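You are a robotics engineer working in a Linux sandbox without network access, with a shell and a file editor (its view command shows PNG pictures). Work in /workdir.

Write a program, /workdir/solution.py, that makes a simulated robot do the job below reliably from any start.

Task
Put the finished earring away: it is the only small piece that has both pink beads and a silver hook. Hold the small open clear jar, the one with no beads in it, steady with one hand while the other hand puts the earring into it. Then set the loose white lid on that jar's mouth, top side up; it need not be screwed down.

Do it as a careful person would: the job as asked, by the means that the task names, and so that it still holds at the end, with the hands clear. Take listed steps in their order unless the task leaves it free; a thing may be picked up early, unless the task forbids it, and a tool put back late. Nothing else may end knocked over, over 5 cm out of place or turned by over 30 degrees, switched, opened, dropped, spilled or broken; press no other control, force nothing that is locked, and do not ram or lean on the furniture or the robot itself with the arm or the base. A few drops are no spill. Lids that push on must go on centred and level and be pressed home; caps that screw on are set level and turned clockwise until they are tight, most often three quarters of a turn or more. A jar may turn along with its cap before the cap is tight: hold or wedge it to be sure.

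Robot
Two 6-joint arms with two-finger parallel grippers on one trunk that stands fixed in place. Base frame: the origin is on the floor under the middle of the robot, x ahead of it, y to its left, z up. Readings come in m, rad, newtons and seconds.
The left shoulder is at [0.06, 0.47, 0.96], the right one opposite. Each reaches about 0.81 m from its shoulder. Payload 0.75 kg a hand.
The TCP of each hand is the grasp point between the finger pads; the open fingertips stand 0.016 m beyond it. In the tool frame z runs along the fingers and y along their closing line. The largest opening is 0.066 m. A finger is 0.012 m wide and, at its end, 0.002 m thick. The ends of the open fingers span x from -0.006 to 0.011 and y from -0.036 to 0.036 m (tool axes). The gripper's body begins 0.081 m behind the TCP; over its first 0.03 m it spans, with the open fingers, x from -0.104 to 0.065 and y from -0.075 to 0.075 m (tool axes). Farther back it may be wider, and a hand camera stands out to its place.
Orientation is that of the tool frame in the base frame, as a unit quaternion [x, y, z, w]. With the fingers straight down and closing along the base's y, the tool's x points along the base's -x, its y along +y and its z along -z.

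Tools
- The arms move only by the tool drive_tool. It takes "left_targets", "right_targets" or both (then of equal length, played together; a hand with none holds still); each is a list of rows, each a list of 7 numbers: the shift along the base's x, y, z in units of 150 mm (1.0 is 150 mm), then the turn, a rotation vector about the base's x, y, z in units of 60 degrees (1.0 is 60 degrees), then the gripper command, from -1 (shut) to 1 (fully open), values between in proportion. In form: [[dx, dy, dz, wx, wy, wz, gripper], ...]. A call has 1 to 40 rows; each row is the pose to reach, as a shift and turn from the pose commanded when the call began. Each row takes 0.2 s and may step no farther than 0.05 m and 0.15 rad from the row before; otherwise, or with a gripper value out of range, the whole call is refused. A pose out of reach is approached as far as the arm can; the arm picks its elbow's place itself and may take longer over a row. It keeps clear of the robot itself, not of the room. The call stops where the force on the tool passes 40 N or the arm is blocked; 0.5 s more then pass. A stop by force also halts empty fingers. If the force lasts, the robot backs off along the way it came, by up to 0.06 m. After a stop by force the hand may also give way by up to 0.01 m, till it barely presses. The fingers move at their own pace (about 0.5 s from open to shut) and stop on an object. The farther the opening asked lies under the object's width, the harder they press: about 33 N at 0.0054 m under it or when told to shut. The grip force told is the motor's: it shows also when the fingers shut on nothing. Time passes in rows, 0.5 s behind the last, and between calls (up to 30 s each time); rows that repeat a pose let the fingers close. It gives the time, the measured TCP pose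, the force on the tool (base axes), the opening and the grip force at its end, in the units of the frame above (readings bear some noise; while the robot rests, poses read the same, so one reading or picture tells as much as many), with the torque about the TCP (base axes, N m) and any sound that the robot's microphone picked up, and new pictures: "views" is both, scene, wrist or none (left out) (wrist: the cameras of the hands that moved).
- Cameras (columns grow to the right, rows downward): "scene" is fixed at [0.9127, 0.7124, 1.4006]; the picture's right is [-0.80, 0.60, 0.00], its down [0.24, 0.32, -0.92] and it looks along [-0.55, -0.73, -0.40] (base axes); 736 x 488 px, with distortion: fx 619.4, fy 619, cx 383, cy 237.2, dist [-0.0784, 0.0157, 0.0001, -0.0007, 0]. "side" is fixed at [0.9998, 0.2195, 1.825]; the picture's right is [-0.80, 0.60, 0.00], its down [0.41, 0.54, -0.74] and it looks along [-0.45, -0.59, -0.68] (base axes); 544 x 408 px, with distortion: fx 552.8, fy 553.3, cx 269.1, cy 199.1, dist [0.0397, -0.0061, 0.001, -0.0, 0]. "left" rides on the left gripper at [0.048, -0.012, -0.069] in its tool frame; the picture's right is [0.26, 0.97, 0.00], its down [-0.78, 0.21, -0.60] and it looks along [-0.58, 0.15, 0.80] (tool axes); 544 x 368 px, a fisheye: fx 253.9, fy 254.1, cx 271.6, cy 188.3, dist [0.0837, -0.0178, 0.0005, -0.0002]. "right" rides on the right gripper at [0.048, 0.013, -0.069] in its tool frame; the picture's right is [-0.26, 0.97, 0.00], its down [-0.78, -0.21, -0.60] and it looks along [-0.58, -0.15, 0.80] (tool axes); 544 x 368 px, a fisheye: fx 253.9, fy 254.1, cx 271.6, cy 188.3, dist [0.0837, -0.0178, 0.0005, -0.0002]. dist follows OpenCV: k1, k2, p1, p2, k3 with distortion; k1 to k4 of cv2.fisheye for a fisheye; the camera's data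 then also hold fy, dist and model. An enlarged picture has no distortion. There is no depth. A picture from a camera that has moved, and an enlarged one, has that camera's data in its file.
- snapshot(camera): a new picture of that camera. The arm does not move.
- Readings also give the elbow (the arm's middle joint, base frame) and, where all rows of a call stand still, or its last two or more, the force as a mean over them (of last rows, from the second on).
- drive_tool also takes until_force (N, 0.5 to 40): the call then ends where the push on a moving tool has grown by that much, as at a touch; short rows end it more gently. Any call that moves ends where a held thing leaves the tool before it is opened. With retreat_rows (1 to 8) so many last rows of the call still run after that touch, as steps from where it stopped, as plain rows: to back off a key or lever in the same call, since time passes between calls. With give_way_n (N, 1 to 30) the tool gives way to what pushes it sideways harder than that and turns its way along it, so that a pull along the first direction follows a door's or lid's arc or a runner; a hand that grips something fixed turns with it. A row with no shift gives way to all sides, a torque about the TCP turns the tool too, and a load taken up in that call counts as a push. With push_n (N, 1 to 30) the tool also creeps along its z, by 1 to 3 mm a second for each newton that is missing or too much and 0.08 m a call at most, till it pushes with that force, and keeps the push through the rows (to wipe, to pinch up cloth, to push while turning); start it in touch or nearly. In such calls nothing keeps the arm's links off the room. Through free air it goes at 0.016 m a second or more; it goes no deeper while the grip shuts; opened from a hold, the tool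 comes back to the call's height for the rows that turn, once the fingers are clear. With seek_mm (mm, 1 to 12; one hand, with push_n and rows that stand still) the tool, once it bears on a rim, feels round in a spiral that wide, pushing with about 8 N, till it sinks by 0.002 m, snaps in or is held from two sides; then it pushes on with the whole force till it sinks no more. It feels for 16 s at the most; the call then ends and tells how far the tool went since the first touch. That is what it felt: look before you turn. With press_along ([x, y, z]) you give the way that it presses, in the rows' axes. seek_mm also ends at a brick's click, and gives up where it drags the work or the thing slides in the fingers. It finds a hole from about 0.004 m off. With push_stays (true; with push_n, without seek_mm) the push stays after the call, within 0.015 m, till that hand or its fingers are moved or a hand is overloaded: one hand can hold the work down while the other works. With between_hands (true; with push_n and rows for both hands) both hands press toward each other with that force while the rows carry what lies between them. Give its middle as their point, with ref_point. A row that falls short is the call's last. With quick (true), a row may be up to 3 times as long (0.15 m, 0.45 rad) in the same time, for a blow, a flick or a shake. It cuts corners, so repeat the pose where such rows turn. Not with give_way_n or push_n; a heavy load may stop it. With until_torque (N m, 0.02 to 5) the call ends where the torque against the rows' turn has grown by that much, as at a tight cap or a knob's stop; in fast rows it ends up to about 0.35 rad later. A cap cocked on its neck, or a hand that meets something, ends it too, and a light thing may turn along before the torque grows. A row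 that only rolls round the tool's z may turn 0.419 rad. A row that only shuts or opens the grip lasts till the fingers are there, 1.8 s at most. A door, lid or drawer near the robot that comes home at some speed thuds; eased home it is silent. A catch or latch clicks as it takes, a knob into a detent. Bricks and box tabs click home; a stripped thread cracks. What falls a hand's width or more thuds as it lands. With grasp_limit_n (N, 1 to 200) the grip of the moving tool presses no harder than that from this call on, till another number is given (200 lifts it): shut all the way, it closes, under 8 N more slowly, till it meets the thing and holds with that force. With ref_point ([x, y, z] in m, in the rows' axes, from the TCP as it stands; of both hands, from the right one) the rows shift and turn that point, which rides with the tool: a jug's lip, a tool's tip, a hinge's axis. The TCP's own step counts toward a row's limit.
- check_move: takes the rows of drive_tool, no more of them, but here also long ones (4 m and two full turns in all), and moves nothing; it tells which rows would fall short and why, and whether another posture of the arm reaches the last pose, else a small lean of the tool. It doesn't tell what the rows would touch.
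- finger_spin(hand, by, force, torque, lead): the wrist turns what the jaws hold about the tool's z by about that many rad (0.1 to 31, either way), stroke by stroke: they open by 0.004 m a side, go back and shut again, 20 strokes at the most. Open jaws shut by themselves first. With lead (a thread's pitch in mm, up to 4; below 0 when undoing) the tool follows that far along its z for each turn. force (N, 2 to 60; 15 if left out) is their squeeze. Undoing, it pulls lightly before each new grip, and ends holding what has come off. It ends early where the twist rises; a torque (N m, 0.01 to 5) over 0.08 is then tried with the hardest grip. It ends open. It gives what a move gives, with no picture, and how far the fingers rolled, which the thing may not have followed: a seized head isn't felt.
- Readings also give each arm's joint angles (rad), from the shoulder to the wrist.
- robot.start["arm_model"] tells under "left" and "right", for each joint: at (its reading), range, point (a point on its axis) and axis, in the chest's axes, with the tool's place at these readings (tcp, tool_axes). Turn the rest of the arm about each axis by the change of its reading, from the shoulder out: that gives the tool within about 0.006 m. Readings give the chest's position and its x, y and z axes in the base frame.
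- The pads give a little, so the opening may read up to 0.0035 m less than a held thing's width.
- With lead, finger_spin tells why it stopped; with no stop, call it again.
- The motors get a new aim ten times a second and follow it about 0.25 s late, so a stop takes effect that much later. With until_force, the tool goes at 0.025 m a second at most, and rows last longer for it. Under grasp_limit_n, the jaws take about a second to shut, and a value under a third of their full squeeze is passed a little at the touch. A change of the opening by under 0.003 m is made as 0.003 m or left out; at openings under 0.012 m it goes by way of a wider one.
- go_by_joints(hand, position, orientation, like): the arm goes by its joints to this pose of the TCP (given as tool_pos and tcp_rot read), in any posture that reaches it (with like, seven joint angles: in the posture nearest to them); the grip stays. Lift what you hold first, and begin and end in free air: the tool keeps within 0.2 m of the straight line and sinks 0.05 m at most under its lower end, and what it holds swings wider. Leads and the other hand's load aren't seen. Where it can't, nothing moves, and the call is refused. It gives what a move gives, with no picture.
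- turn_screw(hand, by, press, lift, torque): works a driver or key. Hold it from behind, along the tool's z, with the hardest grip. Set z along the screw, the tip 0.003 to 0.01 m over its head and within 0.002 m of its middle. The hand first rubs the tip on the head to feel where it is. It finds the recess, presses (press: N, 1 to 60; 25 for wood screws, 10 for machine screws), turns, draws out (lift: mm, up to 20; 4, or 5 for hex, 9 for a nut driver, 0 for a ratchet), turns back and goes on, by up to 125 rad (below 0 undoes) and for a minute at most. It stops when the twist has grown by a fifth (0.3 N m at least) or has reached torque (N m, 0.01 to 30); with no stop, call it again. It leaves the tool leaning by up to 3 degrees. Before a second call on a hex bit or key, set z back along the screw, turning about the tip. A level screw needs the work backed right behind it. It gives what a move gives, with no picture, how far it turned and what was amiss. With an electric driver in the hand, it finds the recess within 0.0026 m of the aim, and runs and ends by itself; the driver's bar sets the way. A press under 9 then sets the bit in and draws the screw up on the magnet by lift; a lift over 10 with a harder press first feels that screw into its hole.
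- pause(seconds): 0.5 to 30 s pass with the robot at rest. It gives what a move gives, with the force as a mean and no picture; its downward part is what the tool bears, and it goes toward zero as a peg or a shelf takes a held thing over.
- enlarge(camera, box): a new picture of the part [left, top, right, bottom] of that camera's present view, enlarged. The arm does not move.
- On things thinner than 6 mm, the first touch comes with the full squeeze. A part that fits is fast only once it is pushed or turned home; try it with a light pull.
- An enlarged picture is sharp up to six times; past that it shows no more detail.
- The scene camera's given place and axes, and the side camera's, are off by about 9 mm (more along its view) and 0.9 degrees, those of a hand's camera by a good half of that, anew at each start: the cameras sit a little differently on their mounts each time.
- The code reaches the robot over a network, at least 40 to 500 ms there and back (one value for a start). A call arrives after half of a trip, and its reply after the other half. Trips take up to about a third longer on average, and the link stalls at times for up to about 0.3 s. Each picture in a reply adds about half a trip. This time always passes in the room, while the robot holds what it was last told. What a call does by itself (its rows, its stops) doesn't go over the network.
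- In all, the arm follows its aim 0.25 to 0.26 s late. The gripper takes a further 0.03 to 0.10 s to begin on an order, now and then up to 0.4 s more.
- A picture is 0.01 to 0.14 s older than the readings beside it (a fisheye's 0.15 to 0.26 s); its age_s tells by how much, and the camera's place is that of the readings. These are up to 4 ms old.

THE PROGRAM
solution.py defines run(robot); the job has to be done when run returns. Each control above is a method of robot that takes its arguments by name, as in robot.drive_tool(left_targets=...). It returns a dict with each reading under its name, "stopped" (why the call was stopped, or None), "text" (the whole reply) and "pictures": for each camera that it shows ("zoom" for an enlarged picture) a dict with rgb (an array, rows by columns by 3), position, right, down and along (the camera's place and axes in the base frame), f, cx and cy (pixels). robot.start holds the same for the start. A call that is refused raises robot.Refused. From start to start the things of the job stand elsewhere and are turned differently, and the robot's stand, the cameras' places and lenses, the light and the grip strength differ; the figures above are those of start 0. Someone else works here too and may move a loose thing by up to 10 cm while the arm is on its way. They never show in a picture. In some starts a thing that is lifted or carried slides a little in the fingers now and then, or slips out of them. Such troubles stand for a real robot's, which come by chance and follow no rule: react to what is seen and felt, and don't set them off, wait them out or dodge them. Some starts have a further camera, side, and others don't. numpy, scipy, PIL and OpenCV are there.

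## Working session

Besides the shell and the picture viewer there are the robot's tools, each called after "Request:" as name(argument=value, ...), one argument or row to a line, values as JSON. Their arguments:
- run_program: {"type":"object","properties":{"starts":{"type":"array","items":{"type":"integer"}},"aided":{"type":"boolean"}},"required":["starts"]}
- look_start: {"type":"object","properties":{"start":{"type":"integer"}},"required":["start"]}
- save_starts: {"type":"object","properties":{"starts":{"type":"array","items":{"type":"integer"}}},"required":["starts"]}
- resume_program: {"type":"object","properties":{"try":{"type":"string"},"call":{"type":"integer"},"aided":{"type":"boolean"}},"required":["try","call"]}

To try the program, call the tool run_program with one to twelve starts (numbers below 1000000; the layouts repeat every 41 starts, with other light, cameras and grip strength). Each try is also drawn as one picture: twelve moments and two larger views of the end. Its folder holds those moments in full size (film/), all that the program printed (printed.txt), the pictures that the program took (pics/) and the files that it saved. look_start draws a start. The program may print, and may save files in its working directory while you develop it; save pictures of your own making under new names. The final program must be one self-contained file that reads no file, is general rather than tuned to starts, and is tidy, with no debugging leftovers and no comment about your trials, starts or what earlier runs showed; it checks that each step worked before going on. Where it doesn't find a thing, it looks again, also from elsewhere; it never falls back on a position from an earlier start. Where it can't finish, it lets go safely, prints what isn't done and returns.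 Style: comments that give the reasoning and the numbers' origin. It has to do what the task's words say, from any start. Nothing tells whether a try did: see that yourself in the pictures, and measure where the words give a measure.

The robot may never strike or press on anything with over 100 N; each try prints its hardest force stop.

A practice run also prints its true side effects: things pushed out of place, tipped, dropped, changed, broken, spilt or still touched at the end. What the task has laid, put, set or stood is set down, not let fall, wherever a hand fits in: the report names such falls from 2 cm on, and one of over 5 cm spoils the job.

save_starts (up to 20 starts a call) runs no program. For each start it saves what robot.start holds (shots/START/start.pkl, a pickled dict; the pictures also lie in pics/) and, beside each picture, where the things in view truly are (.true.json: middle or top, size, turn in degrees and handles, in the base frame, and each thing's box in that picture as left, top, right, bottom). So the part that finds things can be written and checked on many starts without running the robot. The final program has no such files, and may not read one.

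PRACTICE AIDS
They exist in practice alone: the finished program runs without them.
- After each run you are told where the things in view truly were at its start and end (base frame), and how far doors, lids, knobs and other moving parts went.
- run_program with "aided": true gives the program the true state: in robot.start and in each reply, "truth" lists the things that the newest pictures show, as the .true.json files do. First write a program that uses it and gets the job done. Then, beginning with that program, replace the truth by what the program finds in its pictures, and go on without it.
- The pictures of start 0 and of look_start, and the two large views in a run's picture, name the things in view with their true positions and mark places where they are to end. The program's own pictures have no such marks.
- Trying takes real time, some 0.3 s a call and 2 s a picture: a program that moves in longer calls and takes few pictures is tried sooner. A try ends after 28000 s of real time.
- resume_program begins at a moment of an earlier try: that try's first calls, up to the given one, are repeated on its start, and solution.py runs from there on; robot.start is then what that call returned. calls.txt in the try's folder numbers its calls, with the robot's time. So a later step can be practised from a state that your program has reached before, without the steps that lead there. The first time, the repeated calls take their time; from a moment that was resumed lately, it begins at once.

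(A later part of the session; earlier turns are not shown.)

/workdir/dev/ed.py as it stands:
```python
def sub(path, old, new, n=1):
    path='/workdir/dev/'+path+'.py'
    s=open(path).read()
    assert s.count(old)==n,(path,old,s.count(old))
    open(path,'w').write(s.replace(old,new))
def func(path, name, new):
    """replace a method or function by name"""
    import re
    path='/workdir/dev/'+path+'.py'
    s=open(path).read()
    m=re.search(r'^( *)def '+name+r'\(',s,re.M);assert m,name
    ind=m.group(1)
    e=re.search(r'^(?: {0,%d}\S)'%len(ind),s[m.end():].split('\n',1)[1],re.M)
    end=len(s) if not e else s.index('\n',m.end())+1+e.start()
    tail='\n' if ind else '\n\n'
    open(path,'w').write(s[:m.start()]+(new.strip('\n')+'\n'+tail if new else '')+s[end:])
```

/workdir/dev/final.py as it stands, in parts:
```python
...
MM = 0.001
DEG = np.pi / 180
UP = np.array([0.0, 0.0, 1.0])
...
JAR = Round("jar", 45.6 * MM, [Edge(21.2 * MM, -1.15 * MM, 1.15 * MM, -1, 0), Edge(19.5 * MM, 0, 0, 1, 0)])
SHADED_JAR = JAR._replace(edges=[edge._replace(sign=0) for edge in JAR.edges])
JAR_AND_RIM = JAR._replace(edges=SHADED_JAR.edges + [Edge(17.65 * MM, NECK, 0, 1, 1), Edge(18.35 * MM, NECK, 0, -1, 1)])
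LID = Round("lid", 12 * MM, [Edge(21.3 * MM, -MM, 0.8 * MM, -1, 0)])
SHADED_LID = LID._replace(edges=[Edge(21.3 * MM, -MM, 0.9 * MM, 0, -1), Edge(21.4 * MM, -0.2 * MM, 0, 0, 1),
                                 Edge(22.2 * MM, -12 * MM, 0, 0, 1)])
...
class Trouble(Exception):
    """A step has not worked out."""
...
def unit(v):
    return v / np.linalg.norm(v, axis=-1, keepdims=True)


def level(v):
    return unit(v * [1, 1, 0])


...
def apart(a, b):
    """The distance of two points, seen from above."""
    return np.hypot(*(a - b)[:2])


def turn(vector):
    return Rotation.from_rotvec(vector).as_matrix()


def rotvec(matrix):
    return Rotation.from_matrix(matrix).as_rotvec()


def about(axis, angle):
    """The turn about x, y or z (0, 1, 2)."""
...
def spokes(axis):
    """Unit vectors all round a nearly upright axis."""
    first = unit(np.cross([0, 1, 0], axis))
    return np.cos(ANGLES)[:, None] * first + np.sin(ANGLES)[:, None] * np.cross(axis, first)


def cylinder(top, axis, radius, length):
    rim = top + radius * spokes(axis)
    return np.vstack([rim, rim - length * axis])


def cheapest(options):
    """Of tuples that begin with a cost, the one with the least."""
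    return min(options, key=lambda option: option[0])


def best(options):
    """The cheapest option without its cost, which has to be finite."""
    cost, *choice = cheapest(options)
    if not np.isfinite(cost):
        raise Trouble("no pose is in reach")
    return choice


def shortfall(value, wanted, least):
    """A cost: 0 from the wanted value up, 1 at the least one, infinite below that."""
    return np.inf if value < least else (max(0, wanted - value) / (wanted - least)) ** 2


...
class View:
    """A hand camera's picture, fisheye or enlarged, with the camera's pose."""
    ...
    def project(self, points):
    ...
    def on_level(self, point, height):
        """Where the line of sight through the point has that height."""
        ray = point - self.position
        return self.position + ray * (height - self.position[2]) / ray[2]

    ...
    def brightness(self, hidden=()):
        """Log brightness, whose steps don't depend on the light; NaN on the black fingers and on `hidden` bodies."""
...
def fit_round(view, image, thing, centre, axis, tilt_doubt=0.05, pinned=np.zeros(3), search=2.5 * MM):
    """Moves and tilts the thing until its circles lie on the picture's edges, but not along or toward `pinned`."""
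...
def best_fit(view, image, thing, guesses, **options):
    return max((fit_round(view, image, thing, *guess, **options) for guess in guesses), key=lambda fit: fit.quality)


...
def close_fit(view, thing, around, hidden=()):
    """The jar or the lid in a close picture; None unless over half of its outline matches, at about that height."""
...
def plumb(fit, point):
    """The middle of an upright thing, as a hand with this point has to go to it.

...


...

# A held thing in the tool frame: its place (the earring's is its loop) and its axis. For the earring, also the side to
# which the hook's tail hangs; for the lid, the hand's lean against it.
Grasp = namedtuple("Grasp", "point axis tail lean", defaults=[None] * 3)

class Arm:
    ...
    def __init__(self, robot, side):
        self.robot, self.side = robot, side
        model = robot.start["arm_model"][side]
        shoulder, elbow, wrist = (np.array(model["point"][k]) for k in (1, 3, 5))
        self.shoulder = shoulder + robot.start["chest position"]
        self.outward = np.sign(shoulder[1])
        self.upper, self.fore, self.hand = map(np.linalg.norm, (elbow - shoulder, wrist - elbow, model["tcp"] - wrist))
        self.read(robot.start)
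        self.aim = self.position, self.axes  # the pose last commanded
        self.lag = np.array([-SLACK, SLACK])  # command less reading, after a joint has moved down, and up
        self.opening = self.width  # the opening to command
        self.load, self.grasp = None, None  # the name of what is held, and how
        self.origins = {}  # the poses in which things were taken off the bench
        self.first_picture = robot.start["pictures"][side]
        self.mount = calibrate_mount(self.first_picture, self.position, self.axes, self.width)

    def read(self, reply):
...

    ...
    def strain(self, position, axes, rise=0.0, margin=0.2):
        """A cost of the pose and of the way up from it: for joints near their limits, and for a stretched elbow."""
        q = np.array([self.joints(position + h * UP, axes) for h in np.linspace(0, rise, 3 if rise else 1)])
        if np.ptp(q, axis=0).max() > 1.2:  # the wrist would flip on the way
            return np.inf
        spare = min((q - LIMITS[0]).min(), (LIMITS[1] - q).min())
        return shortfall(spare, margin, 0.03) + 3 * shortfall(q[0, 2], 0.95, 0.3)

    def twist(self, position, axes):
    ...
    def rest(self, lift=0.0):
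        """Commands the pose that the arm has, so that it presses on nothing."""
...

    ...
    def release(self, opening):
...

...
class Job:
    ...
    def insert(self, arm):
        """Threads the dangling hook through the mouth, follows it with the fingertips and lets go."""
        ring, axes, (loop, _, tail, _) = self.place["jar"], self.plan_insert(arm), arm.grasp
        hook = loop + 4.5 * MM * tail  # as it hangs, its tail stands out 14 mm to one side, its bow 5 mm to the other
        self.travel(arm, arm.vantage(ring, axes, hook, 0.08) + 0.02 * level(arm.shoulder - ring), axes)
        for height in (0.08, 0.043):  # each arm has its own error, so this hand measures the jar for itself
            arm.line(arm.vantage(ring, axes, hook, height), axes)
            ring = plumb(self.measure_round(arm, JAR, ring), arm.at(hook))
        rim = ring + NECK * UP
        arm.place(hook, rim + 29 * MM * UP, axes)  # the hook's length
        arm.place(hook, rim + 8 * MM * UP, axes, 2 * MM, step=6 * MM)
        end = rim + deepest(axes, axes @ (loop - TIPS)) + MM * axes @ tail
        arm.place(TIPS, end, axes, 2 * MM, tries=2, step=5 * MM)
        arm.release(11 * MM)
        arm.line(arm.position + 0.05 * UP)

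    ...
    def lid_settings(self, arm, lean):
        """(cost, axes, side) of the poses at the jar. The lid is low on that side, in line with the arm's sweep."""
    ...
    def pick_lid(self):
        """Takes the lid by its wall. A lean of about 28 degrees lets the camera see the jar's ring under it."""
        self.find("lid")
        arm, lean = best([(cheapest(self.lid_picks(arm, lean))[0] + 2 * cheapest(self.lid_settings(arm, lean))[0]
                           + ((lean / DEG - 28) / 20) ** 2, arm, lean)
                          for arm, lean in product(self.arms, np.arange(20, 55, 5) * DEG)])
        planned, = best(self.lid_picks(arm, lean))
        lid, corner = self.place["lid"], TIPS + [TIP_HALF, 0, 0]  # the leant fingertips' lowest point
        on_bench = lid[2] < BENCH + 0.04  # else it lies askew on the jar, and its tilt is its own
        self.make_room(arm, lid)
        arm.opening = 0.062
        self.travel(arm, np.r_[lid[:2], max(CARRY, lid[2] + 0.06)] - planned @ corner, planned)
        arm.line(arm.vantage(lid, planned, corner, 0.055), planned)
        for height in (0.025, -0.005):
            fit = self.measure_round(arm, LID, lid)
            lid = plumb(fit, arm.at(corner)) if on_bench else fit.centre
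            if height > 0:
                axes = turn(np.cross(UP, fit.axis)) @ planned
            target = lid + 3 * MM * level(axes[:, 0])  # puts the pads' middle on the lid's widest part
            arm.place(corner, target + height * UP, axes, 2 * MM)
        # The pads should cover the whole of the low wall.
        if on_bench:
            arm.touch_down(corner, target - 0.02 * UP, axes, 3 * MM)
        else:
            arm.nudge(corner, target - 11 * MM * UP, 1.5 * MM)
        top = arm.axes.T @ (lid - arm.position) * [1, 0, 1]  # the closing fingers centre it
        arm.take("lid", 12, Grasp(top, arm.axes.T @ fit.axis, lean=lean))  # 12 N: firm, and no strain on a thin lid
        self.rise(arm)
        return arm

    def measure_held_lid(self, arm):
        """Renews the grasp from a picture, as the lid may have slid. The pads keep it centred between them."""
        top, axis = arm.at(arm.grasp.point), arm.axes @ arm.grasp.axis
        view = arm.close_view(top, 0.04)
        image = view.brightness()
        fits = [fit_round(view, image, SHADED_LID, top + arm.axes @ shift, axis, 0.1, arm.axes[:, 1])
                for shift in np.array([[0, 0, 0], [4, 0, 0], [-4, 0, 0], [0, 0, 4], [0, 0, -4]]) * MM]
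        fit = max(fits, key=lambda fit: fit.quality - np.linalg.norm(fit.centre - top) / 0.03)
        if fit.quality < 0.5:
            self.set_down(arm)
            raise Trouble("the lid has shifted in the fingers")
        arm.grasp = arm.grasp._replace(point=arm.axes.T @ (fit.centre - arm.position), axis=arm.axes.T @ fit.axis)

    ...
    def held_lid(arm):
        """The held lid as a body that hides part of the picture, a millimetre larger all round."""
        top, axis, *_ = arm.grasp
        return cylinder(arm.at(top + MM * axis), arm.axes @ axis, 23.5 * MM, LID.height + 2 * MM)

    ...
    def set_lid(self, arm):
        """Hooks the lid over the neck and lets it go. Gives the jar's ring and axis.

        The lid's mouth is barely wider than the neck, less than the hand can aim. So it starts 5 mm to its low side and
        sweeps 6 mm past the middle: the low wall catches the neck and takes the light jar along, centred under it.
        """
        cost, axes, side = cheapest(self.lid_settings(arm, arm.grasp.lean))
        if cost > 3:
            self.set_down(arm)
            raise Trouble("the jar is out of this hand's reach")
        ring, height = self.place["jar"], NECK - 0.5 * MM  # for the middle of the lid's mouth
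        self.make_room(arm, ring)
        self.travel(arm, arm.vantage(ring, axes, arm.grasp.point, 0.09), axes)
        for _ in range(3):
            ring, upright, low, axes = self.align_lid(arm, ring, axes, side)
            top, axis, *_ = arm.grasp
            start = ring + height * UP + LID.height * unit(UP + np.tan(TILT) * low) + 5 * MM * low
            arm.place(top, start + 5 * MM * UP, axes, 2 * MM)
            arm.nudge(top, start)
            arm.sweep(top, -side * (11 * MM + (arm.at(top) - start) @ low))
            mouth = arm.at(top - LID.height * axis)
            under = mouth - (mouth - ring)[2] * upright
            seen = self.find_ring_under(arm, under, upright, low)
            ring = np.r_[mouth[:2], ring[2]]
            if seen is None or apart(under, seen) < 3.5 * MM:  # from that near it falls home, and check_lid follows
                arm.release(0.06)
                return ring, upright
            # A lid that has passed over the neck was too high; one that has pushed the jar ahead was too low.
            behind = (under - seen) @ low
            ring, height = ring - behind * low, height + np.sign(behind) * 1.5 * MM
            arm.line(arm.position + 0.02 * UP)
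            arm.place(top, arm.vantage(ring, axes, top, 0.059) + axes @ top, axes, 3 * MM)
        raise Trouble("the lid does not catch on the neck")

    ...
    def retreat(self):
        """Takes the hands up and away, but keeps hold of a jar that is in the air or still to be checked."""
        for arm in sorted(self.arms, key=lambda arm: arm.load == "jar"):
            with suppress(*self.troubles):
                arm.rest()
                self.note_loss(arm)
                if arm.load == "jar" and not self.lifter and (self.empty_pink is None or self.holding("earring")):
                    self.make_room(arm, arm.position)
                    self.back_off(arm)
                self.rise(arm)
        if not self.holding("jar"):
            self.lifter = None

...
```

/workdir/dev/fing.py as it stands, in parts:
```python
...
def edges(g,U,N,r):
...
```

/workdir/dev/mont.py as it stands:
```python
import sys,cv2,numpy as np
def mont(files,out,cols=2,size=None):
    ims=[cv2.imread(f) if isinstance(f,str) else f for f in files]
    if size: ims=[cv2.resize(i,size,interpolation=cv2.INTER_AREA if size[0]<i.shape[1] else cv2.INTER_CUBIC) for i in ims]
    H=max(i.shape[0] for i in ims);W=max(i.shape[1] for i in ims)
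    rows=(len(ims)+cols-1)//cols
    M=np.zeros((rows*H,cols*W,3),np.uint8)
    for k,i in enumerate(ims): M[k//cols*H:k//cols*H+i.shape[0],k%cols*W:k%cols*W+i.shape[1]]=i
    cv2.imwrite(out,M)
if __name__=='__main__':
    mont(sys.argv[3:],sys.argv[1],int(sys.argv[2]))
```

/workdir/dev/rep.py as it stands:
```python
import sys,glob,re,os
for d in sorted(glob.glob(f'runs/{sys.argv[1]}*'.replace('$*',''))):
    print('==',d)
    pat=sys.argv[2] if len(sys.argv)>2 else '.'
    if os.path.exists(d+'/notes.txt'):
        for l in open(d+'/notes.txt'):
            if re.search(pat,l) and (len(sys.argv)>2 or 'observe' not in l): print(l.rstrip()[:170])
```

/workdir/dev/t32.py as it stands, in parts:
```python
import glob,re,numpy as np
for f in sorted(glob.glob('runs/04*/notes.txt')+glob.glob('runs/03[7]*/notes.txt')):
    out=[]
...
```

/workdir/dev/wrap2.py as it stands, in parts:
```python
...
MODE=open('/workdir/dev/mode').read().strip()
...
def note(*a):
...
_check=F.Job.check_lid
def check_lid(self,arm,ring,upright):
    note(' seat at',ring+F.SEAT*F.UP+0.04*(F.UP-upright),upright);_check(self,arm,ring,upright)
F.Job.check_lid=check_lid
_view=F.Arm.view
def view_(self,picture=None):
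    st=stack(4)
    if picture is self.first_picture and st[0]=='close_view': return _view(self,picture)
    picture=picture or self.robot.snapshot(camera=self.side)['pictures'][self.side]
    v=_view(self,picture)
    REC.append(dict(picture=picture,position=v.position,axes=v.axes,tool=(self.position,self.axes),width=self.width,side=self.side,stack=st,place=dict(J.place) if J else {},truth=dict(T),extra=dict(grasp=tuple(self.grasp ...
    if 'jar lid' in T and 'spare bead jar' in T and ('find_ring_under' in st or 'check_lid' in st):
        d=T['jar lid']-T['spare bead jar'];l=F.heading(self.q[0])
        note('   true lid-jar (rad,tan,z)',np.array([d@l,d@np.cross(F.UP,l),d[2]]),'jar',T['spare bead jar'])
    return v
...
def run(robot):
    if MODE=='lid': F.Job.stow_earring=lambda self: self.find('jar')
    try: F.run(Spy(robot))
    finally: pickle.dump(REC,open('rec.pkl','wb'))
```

```bash
cd /workdir && cat > dev/replay.py <<'E'
import sys; sys.path.insert(0,'dev')
from final import *
import pickle,json
np.set_printoptions(precision=1,suppress=True,linewidth=200)
def pose(p): return np.array(p['position']),turn(rotvec(np.transpose([p[k] for k in('right','down','along')])))
def views(run,ref,side):
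    r=[r for r in pickle.load(open(f'runs/{ref}/rec.pkl','rb')) if r['side']==side][0]
    gp,ga=pose(r['picture'])
    def get(n):
        p=json.load(open(f'runs/{run}/pics/{n:03d}_zoom.json'));p['rgb']=cv2.imread(f'runs/{run}/pics/{n:03d}_zoom.png')[...,::-1]
        cp,ca=pose(p);M=ca@ga.T
        v=View(p,cp+M@(r['position']-gp),M@r['axes']);v.tool=(cp+M@(r['tool'][0]-gp),M@r['tool'][1]);return v
    return get
E
cat > dev/t128.py <<'E'
from replay import *
get=views('045_start128','046_start128','left')
sh=np.array([0.06,0.47,0])
top=np.array([2,0.2,5.5])*MM;axis=unit(np.array([-.33,0,-.94]))
ims=[]
for a,b,c in((145,146,151),(154,155,161),(164,165,171),(187,188,193)):
    v=get(a);P,A=v.tool
    f=best_fit(v,v.brightness(),SHADED_LID,[(P+A@top,A@axis)],tilt_doubt=0.1,pinned=A[:,1]);top,axis=A.T@(f.centre-P),A.T@f.axis
    v=get(b);P,A=v.tool;hid=[cylinder(P+A@(top+MM*axis),A@axis,23.5*MM,14*MM)]
    g=P+A@top-0.059*UP
    j=close_fit(v,JAR,v.on_level(v.position+v.axes@np.r_[(np.array(v.grey.shape[::-1])/2-v.centre)/v.f,1],0.806),hid)
    ring=plumb(j,P+A@top)
    print('held',top*1e3,axis*1e3,'jar',j.centre*1e3,j.axis*1e3,round(j.quality,2),'plumb',ring*1e3,'tilt',np.degrees(np.arccos(j.axis@A@axis)).round(1))
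    v=get(c);P,A=v.tool;hid=[cylinder(P+A@(top+MM*axis),A@axis,23.5*MM,14*MM)]
    mouth=P+A@(top-LID.height*axis);low=unit(np.cross(UP,level(P-sh)));low*=np.sign(low@(A@axis-j.axis))
    under=mouth-(mouth-ring)[2]*j.axis;fr=np.array([low,np.cross(UP,low),j.axis])
    im=v.brightness(hid)
    gs=[(under+s@(MM*fr),j.axis) for s in product(range(-6,7,3),(-1.5,1.5),(-2,1,4))]
    fits=sorted([fit_round(v,im,SHADED_JAR,*g,tilt_doubt=0.005,pinned=j.axis) for g in gs],key=lambda f:-f.quality)
    print('   mouth-ring',fr@(mouth-ring)*1e3,'low',low, [(fr@(under-f.centre)*1e3,round(float(f.quality),2)) for f in fits[:4]],fits[0].seen)
    I=v.rgb.astype(np.uint8)[...,::-1].copy();f=fits[0]
    for e in JAR.edges+JAR_AND_RIM.edges[3:]:
        for p in v.project(f.centre+(e.radius+e.rounding)*spokes(f.axis)+e.height*f.axis): cv2.circle(I,tuple(int(x) for x in p),1,(0,0,255),-1)
    for p in v.project(mouth+22.2*MM*spokes(A@axis)): cv2.circle(I,tuple(int(x) for x in p),1,(255,0,0),-1)
    h=I.shape[0];ims.append(cv2.resize(I[h//8:h-h//12,h//6:h-h//8],(640,700)))
from mont import mont
mont(ims,'v/a.png',2)
E
python dev/t128.py; cat runs/04[2-6]*/drive.txt | grep -E 'set_lid|align_lid|pick_lid' | python -c "
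import sys,re,numpy as np
q=np.array([[float(x) for x in re.search(r'q \[(.*?)\]',l).group(1).split()] for l in sys.stdin]);print(np.percentile(q[:,4],[0,1,5,25,50]),np.percentile(q[:,2],[0,1,5,25,50]))"
```

```text
held [2.6 0.4 5.6] [-312.5   -2.9 -949.9] jar [448.   51.7 807.2] [ 39.4 -15.2 999.1] 0.94 plumb [450.4  50.8 807.1] tilt 14.0
   mouth-ring [-5.3 -1.2 12.4] low [-0.7 -0.7  0. ] [(array([-1.7,  2.2,  2.2]), 0.43), (array([-2. ,  3.9, -0.9]), 0.43), (array([-1.7,  2.3,  2. ]), 0.43), (array([-1.7,  2.3,  2.1]), 0.43)] 0.43333333333333335
held [2.2 0.4 6.5] [-300.4    2.5 -953.8] jar [451.8  56.6 807.3] [ 38.8 -15.7 999.1] 0.91 plumb [454.   55.6 807.2] tilt 13.5
   mouth-ring [-5.9 -0.8  9.4] low [-0.7 -0.7  0. ] [(array([-1.7,  3.4,  2.1]), 0.42), (array([-2.3,  3.1,  2.2]), 0.41), (array([-1.2,  3.5,  2.1]), 0.4), (array([-0.8, -0.4,  2. ]), 0.25)] 0.4166666666666667
held [2.2 0.3 6.5] [-297.2   -3.8 -954.8] jar [455.7  61.5 807.2] [ 36.   -6.  999.3] 0.92 plumb [457.8  61.2 807.2] tilt 14.3
   mouth-ring [-5.7 -0.6  8.8] low [-0.7 -0.7  0. ] [(array([-1.6,  3.5,  2.1]), 0.36), (array([1.6, 1.5, 2. ]), 0.27), (array([-0.7,  0.2, -0.9]), 0.27), (array([-1.4,  1.8, -3.8]), 0.22)] 0.4111111111111111
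held [2.2 0.2 6.2] [-304.3   -8.9 -952.5] jar [459.   66.2 806.9] [ 39.6 -15.4 999.1] 0.93 plumb [461.3  65.4 806.9] tilt 14.4
   mouth-ring [-8.6  1.1 13.9] low [-0.7 -0.7  0. ] [(array([-0.7, -0. ,  0.4]), 0.52), (array([-0.7, -0. ,  0.5]), 0.5), (array([-0.3, -0.9,  2.2]), 0.49), (array([-0.7,  0. ,  0.3]), 0.49)] 0.35555555555555557
[0.28   0.32   0.4165 0.56   0.66  ] [0.63 0.7  0.8  1.05 1.27]
```

View /workdir/v/a.png

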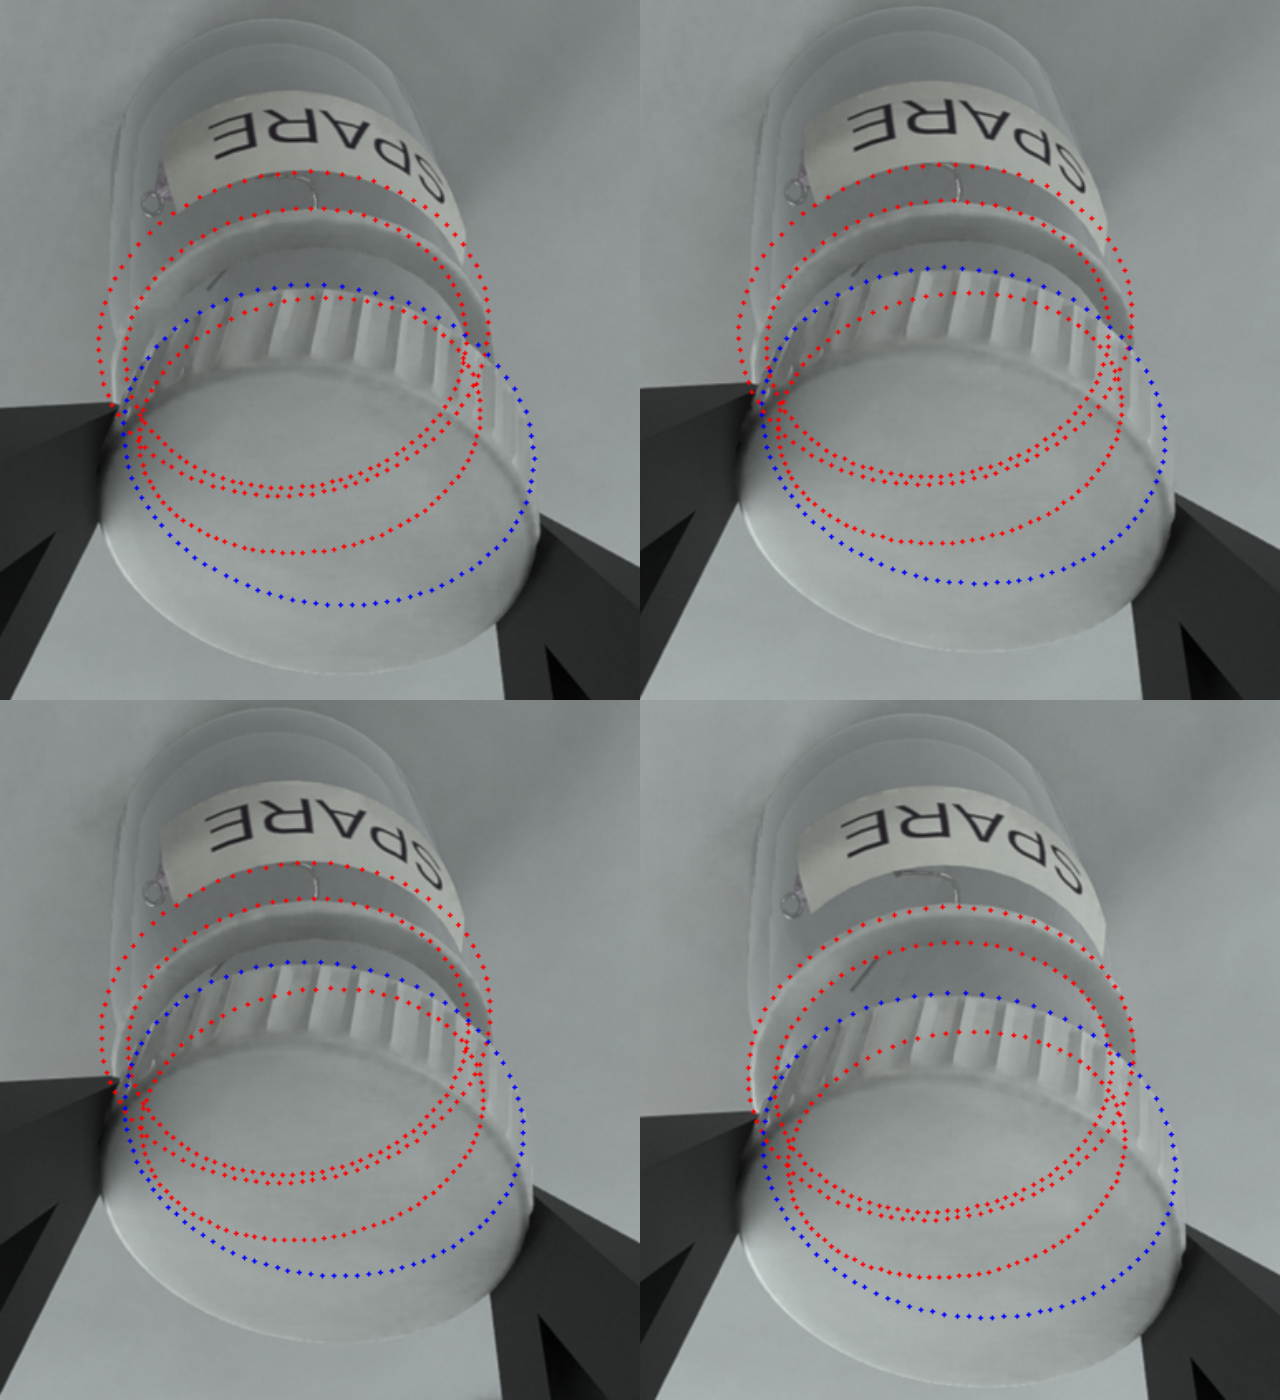

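```bash
cd /workdir && sed -e "s/045_start128','046_start128'/045_start124','046_start124'/" -e 's/for a,b,c in((145.*/for a,b,c in((104,105,115),):/' -e 's/^top=.*/top=np.array([-1.5,0.2,8.5])*MM;axis=unit(np.array([-.64,0,-.77]))/' -e "s/^mont(ims.*/ims.append(cv2.resize(cv2.imread('runs\/045_start124\/pics\/119_zoom.png'),(700,700)));mont(ims,'v\/a.png',2)/" -e 's/I\[h\/\/8:h-h\/\/12,h\/\/6:h-h\/\/8\]/I[h\/\/3:,h\/\/6:h-h\/\/6]/' dev/t128.py > dev/t124.py; python dev/t124.py; python dev/rep.py 04[2-3] 'true lid|slid|seated' | grep -v '^==' | paste - - - - | sed 's/true lid-jar (rad,tan,z)//g; s/jar \[[^]]*\]//g' | cut -c1-170
```

```text
held [0.1 0.2 8.6] [-649.2    2.7 -760.6] jar [ 401.1 -108.1  805.7] [ 25.6   1.2 999.7] 0.85 plumb [ 402.6 -108.   805.9] tilt 14.5
   mouth-ring [-4.9 -0.1 12. ] low [-0.9 -0.5  0. ] [(array([-0.3, -1. ,  0.3]), 0.77), (array([-0.3, -1. ,  0.2]), 0.75), (array([-0.3, -1.3,  0.4]), 0.74), (array([ 0.2, -2.6,  1. ]), 0.67)] 0.5888888888888889
    [-12.5  41.5 124. ] 	    [-11.7  42.1 124. ] 	    [ 5.6  7.3 71. ] 	    [ 5.6  7.3 71. ] 
 slid [-8.3 -0.   1.1]	    [ 0.1  1.4 32. ] 	    [ 4.2  7.5 67. ] 	    [ 4.2  7.5 67. ] 
 slid [-10.5   0.5   0.3]	    [ 0.7  0.7 34. ] 	    [ 0.  0. 29.] 	 seated [ 0.6  1.8 -1.3] -1.197 1.163 0.837
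    [-10.9 -20.3  92. ] 	    [-10.9 -20.3  92. ] 	    [10.4  2.4 71. ] 	    [10.4  2.4 71. ] 
    [  3.2 -12.4  70. ] 	    [  3.2 -12.4  70. ] 	    [  0.9 -12.5  72. ] 	    [  0.9 -12.5  72. ] 
 slid [-10.5  -1.9  -0.2]	    [ 0.  0. 37.] 	    [ 0.  0. 29.] 	 seated [ 0.   0.5 -1. ] -0.976 3.623 0.718
    [-21.5  30.7 124. ] 	    [-21.5  30.7 124. ] 	    [ 7.2 -2.3 70. ] 	    [ 7.2 -2.3 70. ] 
 slid [-10.9   1.    1.2]	    [-0.1  1.4 37. ] 	    [ 0.  0. 29.] 	 seated [ 1.9  1.  -0.7] -0.841 0.261 0.765
    [ 0.5 23.3 94. ] 	    [ 1.2 22.6 94. ] 	    [14.4 12.6 70. ] 	    [14.4 12.6 70. ] 
 slid [-10.4   1.3   1. ]	    [-0.1  1.4 36. ] 	    [ 0.  0. 29.] 	 seated [ 2.7  0.9 -0.1] -0.21 0.982 0.697
    [-16.   25.4  93. ] 	    [-16.   25.4  93. ] 	    [ 8.3 21.5 70. ] 	    [ 8.3 21.5 70. ] 
 slid [-10.5   1.6   0.6]	    [ 0.8  0.6 37. ] 	    [ 0.  0. 29.] 	 seated [-1.1  0.1  1. ] 0.987 1.004 0.774
    [ -0.1 -29.2 102. ] 	    [ -0.1 -29.2 102. ] 	    [12.  -9.9 71. ] 	    [12.  -9.9 71. ] 
 slid [-11.   -1.9  -0.3]	    [ 0.4 -1.3 36. ] 	    [ 0.  0. 29.] 	 seated [-0.7  0.1 -1. ] -0.957 2.052 0.77
    [ -4.9  11.4 107. ] 	    [ -4.9  11.4 107. ] 	    [ 7.2 11.9 73. ] 	    [ 7.2 11.9 73. ] 
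 slid [-10.8   0.6   0. ]	    [-0.6  0.8 36. ] 	    [ 0.  0. 29.] 	 seated [ 0.5 -0.3 -0.6] -0.549 0.598 0.872
    [-24.1  23.3 110. ] 	    [-24.1  23.3 110. ] 	    [-4.6  9.1 73. ] 	    [-4.6  9.1 73. ] 
 slid [-11.7   1.2   0.1]	    [-0.6  0.8 36. ] 	    [ 0.  0. 29.] 	 seated [-2.   0.2 -1.2] -1.214 0.147 0.795
    [-26.   31.8 111. ] 	    [-26.   31.8 111. ] 	    [-2.6 15.6 71. ] 	    [-2.6 15.6 71. ] 
 slid [-10.4   2.1  -1.3]	    [-0.8  2.1 34. ] 	    [ 0.  0. 29.] 	 seated [0.8 1.  0.4] 0.405 0.515 0.847
    [-10.8 -23.7  94. ] 	    [-10.8 -23.7  94. ] 	    [  0.8 -10.3  72. ] 	    [  0.8 -10.3  72. ] 
 slid [-11.   -1.3   0.8]	    [-0.5 -0.9 37. ] 	    [ 0.  0. 29.] 	 seated [ 0.3  0.6 -0.8] -0.745 0.919 0.744
    [-14.9 -23.1 108. ] 	    [-14.9 -23.1 108. ] 	    [-1.  -3.5 70. ] 	    [-1.  -3.5 70. ] 
 slid [-11.3  -0.1   0.6]	    [-0.  -7.8 36. ] 	    [ 5.9 -5.5 72. ] 	    [ 5.9 -5.5 72. ] 
 slid [-11.7   0.2   1.2]	    [-0.2 -1.4 38. ] 	    [ 0.  0. 29.] 	 seated [ 2.6 -1.9 -0.4] -0.783 0.468 0.849
    [-46.5  25.8 109. ] 	    [-46.5  25.8 109. ] 	    [-15.8  11.   72. ] 	    [-15.8  11.   72. ] 
 slid [-11.7   1.3   0.2]	    [-0.1  1.4 36. ] 	    [ 0.  0. 29.] 	 seated [ 0.4  1.7 -0.2] -0.141 0.085 0.69
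    [-19.2 -33.   96. ] 	    [-19.2 -33.   96. ] 	    [ -1.5 -11.6  75. ] 	    [ -1.5 -11.6  75. ] 
 slid [-11.7  -1.2  -0.5]	    [-0.6 -0.8 36. ] 	    [ 0.  0. 29.] 	 seated [ 0.4 -0.  -0.7] -0.698 0.463 0.846
    [-10.6  15.7  90. ] 	    [-10.6  15.7  90. ] 	    [11.8 17.5 71. ] 	    [11.8 17.5 71. ] 
 slid [-10.8   1.    0.1]	    [-0.2  1.4 36. ] 	    [ 0.  0. 29.] 	 seated [-0.5 -0.4 -0.1] -0.127 0.524 0.758
    [-27.7 -36.6  94. ] 	    [-27.7 -36.6  94. ] 	    [-10.3 -10.3  72. ] 	    [-10.3 -10.3  72. ] 
 slid [-10.8   0.5   1.2]	    [-0.5 -0.9 37. ] 	    [ 0.  0. 29.] 	 seated [-0.   0.5 -0.8] -0.733 0.998 0.748
    [-12.   20.5 114. ] 	    [-12.   20.5 114. ] 	    [ 5.4 11.4 69. ] 	    [ 6.1 12.2 69. ] 
 slid [-11.    1.6   0.4]	    [-1.6  2.7 36. ] 	    [ 0.6  2.2 32. ] 	 seated [4.5 1.2 3.5] 3.611 4.822 0.561
    [-28.8 -19.5  87. ] 	    [-28.2 -18.7  87. ] 	    [  0.4 -10.6  72. ] 	    [  0.4 -10.6  72. ] 
 slid [-9.6 -0.7  0.9]	    [-0.6 -0.8 37. ] 	    [ 0.  0. 29.] 	 seated [ 0.2 -0.4 -0.8] -0.757 0.76 0.8
    [-20.2 -29.8  99. ] 	    [-20.2 -29.8  99. ] 	    [ -0.3 -19.4  69. ] 	    [ -0.3 -19.4  69. ] 
 slid [-10.1  -2.1  -0.9]	    [-0.6 -0.8 36. ] 	    [ 0.  0. 29.] 	 seated [-0.6 -0.3 -1.1] -1.045 0.27 0.641
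    [  0.5 -32.7 103. ] 	    [  0.5 -32.7 103. ] 	    [15.4 -9.5 74. ] 	    [15.4 -9.5 74. ] 
 slid [-9.9 -0.8  1.1]	    [ 0.9 -0.5 37. ] 	    [ 0.  0. 29.] 	 seated [ 0.2 -1.1 -0.9] -0.846 1.84 0.715
    [-23.5 -17.7 112. ] 	    [-23.5 -17.7 112. ] 	    [ -3.5 -20.8  68. ] 	    [ -3.5 -20.8  68. ] 
 slid [-11.1  -2.6  -0.5]	    [-0.7 -0.7 36. ] 	    [ 0.  0. 29.] 	 seated [-0.2 -1.9 -1.1] -1.033 0.395 0.69
    [ -6.1  16.4 102. ] 	    [ -6.1  16.4 102. ] 	    [ 6.9 16.3 72. ] 	    [ 6.9 16.3 72. ] 
 slid [-9.9  2.1 -0.7]	    [ 0.6  0.8 35. ] 	    [ 0.  0. 29.] 	 seated [-0.8  0.1 -1. ] -1.004 3.218 0.779
    [ -5.  -25.8 105. ] 	    [ -5.  -25.8 105. ] 	    [  8.8 -15.7  70. ] 	    [  8.8 -15.7  70. ] 
 slid [-10.   -1.1   1.2]	    [-0.4 -1.3 37. ] 	    [ 0.  0. 29.] 	 seated [0.1 1.  0.2] 0.142 4.971 0.606
```

View /workdir/v/a.png

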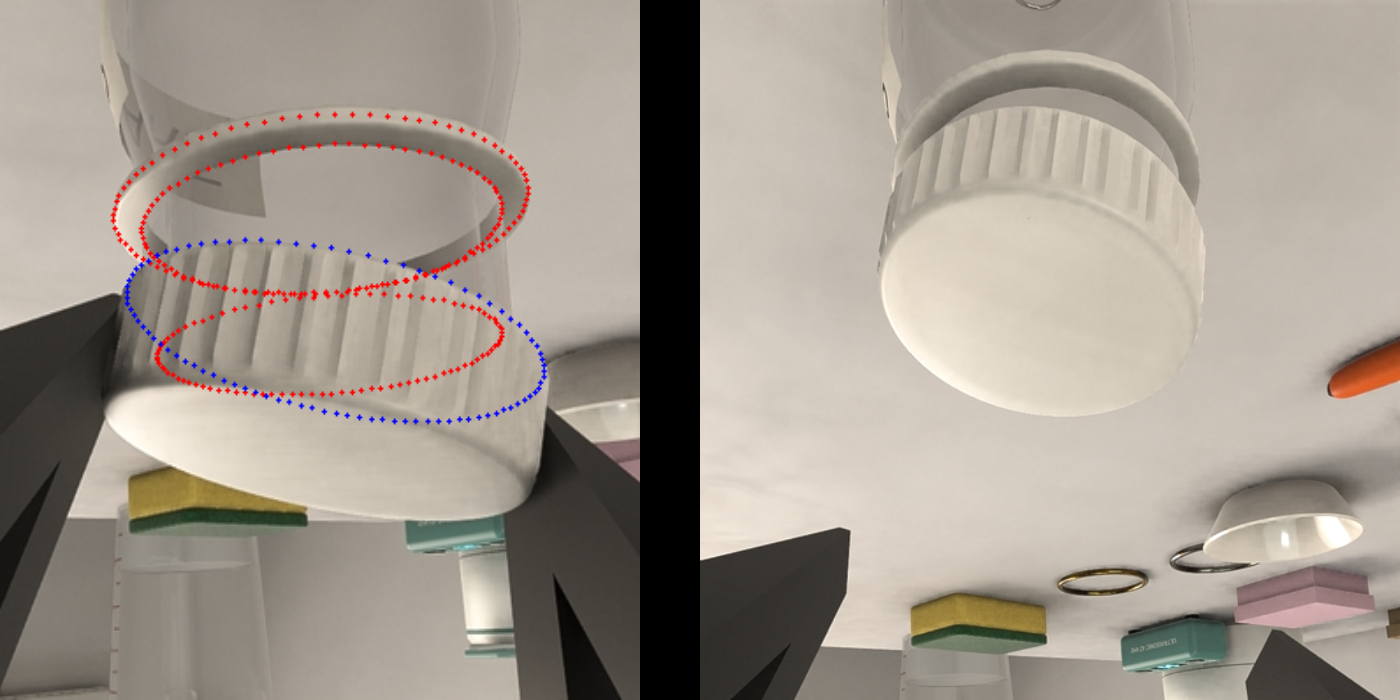

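```bash
cd /workdir && grep -H '!!' runs/0[34]*/notes.txt | sed 's/runs\///; s/\/notes.txt//' | cut -c1-140 | awk -F: '{k=$1; $1=""; a[k]=a[k]" |"$0} END{for(k in a) print k, substr(a[k],1,230)}' | sort | tail -42; ls -d runs/0[34]*/ | wc -l
```

```text
033_start22  | !! the left hand cannot reach [-0.99055398  0.19528774  0.13062399  0.29728512  1.08272026  0.07751325] | !! the left hand cannot reach [-0.99176173  0.13958749  0.          0.28849833  1.17683651  0.0990034 ] | !! the left han
033_start27  | !! the right hand was stopped  stopped in row 5 (right hand)  the held thing left the tool; the commanded pose is now the measur | !! the lid is not where it was | !! the lid is not where it was | !! the right hand was stopped 
033_start30  | !! the right hand was stopped  stopped in row 2 (right hand)  the held thing left the tool; the commanded pose is now the measur
033_start4  | !! the jar is not where it was | !! the jar is not where it was | !! the earring was not found | !! the jar is not where it was
034_start22  | !! the left hand cannot reach [-1.01378792  0.09391522  0.          0.316668    1.1759191   0.0808397 ] | !! the jar is not where it was | !! the lid sits askew | !! the lid was not found | !! the lid was not found
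036_start0  | !! the jar is not where it was | !! the jar is not in the fingers | !! the jar is not in the fingers | !! the jar is not in the fingers
037_start1  | !! the lid is not seated
037_start10  | !! the left hand cannot reach [-0.91127409 -0.08176204  0.         -0.58489616  0.65928562  0.73657359] | !! the right hand was stopped  stopped in row 4 (right hand)  the held thing left the tool; the commanded pose is now the
037_start5  | !! the right hand was stopped  stopped in row 3 (right hand)  the force on the tool passed its limit at 40 N (the readings are fr | !! the earring was not found | !! the earring was not found | !! the earring was not found | !!
037_start7  | !! the jar is not where it was | !! the lid does not go onto the neck | !! the jar is not where it was | !! the left hand was stopped  stopped in row 25 (left hand)  the held thing left the tool; the commanded pose is now the m
037_start9  | !! not hooked
040_start10  | !! the jar is not where it was | !! not hooked | !! not hooked | !! the left hand was stopped  stopped in row 6 (left hand)  the held thing left the tool; the commanded pose is now the measured | !! lost lid | !! the lid was no
041_start18  | !! the earring is not where it was | !! the earring is not where it was | !! the earring is not where it was | !! the earring is not where it was | !! the earring is not where it was | !! the earring is not where it was
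041_start19  | !! the jar is not where it was | !! the jar is not where it was | !! the jar is not where it was | !! the jar was not found
041_start20  | !! the jar is not where it was | !! the jar is not where it was
041_start22  | !! the jar is not where it was | !! the left hand was stopped  stopped in row 4 (left hand)  the force on the tool passed its limit at 40 N (the readings are fro | !! the right hand was stopped  right hand out of reach, approac
042_start18  | !! not hooked
042_start23  | !! the jar is not where it was
043_start30  | !! not hooked
043_start32  | !! the jar is not where it was
043_start39  | !! the jar is not where it was
80
```

```bash
cd /workdir && cat > dev/p2.py <<'E'
import sys; sys.path.insert(0,'dev')
from ed import sub
F='final'
sub(F,'''            ring = np.r_[mouth[:2], ring[2]]
            if seen is None or apart(under, seen) < 3.5 * MM:  # from that near it falls home, and check_lid follows
                arm.release(0.06)
                return ring, upright
            # A lid that has passed over the neck was too high; one that has pushed the jar ahead was too low.
            behind = (under - seen) @ low
''','''            ring = np.r_[mouth[:2], ring[2]]
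            behind = 0 if seen is None else (under - seen) @ low  # only the offset along the sweep shows clearly
            if abs(behind) < 3.5 * MM:  # over half of the 6 mm would be a miss; check_lid judges the rest
                arm.release(0.06)
                return ring, upright
            # A lid that has passed over the neck was too high; one that has pushed the jar ahead was too low.
''')
sub(F,'''            if height > 0:
                axes = turn(np.cross(UP, fit.axis)) @ planned
''','''            if height > 0:  # squares the hand to the lid as seen, at another lean if the joints need it
                leant = {more: turn(np.cross(UP, fit.axis)) @ planned @ about(1, more * DEG) for more in range(-12, 13, 4)}
                axes, = best([(abs(more) / 8 + arm.strain(lid - axes @ corner, axes), axes) for more, axes in leant.items()])
''')
sub(F,"Grasp(top, arm.axes.T @ fit.axis, lean=lean))","Grasp(top, arm.axes.T @ fit.axis))")
sub(F,'''# A held thing in the tool frame: its place (the earring's is its loop) and its axis. For the earring, also the side to
# which the hook's tail hangs; for the lid, the hand's lean against it.
Grasp = namedtuple("Grasp", "point axis tail lean", defaults=[None] * 3)''','''# A held thing in the tool frame: its place (the earring's is its loop), its axis, and the side to which a hook's tail
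# hangs.
Grasp = namedtuple("Grasp", "point axis tail", defaults=[None, None])''')
sub(F,"(loop, _, tail, _) =","(loop, _, tail) =")
sub(F,'''        cost, axes, side = cheapest(self.lid_settings(arm, arm.grasp.lean))
''','''        cost, axes, side = cheapest(self.lid_settings(arm, np.arcsin(-arm.grasp.axis[0])))
''')
s=open('dev/final.py').read().replace('top, axis, *_ = arm.grasp','top, axis, _ = arm.grasp')
s=s.replace('''        arm.grasp = arm.grasp._replace(point=arm.axes.T @ (fit.centre - arm.position), axis=arm.axes.T @ fit.axis)''','''        arm.grasp = Grasp(arm.axes.T @ (fit.centre - arm.position), arm.axes.T @ fit.axis)''')
open('dev/final.py','w').write(s)
sub(F,'''        """A cost of the pose and of the way up from it: for joints near their limits, and for a stretched elbow."""
''','''        """A cost of the pose and of the way up from it: for joints near their limits, and for a stretched elbow.

        Postures near one in which a step has failed cost more, so that the next try doesn't fail in the same way.
        """
''')
sub(F,'''        return shortfall(spare, margin, 0.03) + 3 * shortfall(q[0, 2], 0.95, 0.3)
''','''        shunned = sum(np.exp(-np.sum((q[0] - failed) ** 2) / 0.6 ** 2) for failed in self.setbacks)
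        return shortfall(spare, margin, 0.03) + 3 * shortfall(q[0, 2], 0.95, 0.3) + 0.5 * shunned
''')
sub(F,'''        self.first_picture = robot.start''','''        self.setbacks = []  # the joint positions in which steps have failed
        self.first_picture = robot.start''')
sub(F,'''            with suppress(*self.troubles):
                arm.rest()
''','''            arm.setbacks.append(arm.q)
            with suppress(*self.troubles):
                arm.rest()
''')
E
python dev/p2.py; python - <<'E'
s=open('/workdir/dev/wrap2.py').read()
s=s.replace("""note(' seat at',ring+F.SEAT*F.UP+0.04*(F.UP-upright),upright);_check(self,arm,ring,upright)""","""note(' seat at',ring+F.SEAT*F.UP+0.04*(F.UP-upright),upright);_check(self,arm,ring,upright)
    LAST['n']=LAST.get('n',0)+1
    if MODE=='repick' and LAST['n']<3: raise F.Trouble('forced')""")
s=s.replace("if MODE=='lid':","if MODE in('lid','repick'):")
open('/workdir/dev/wrap2.py','w').write(s)
E
cp dev/wrap2.py solution.py; echo repick > dev/mode; awk 'length>120{print FILENAME": "FNR": "length}' dev/final.py
```

```text
dev/final.py: 1237: 123
dev/final.py: 1238: 125
```

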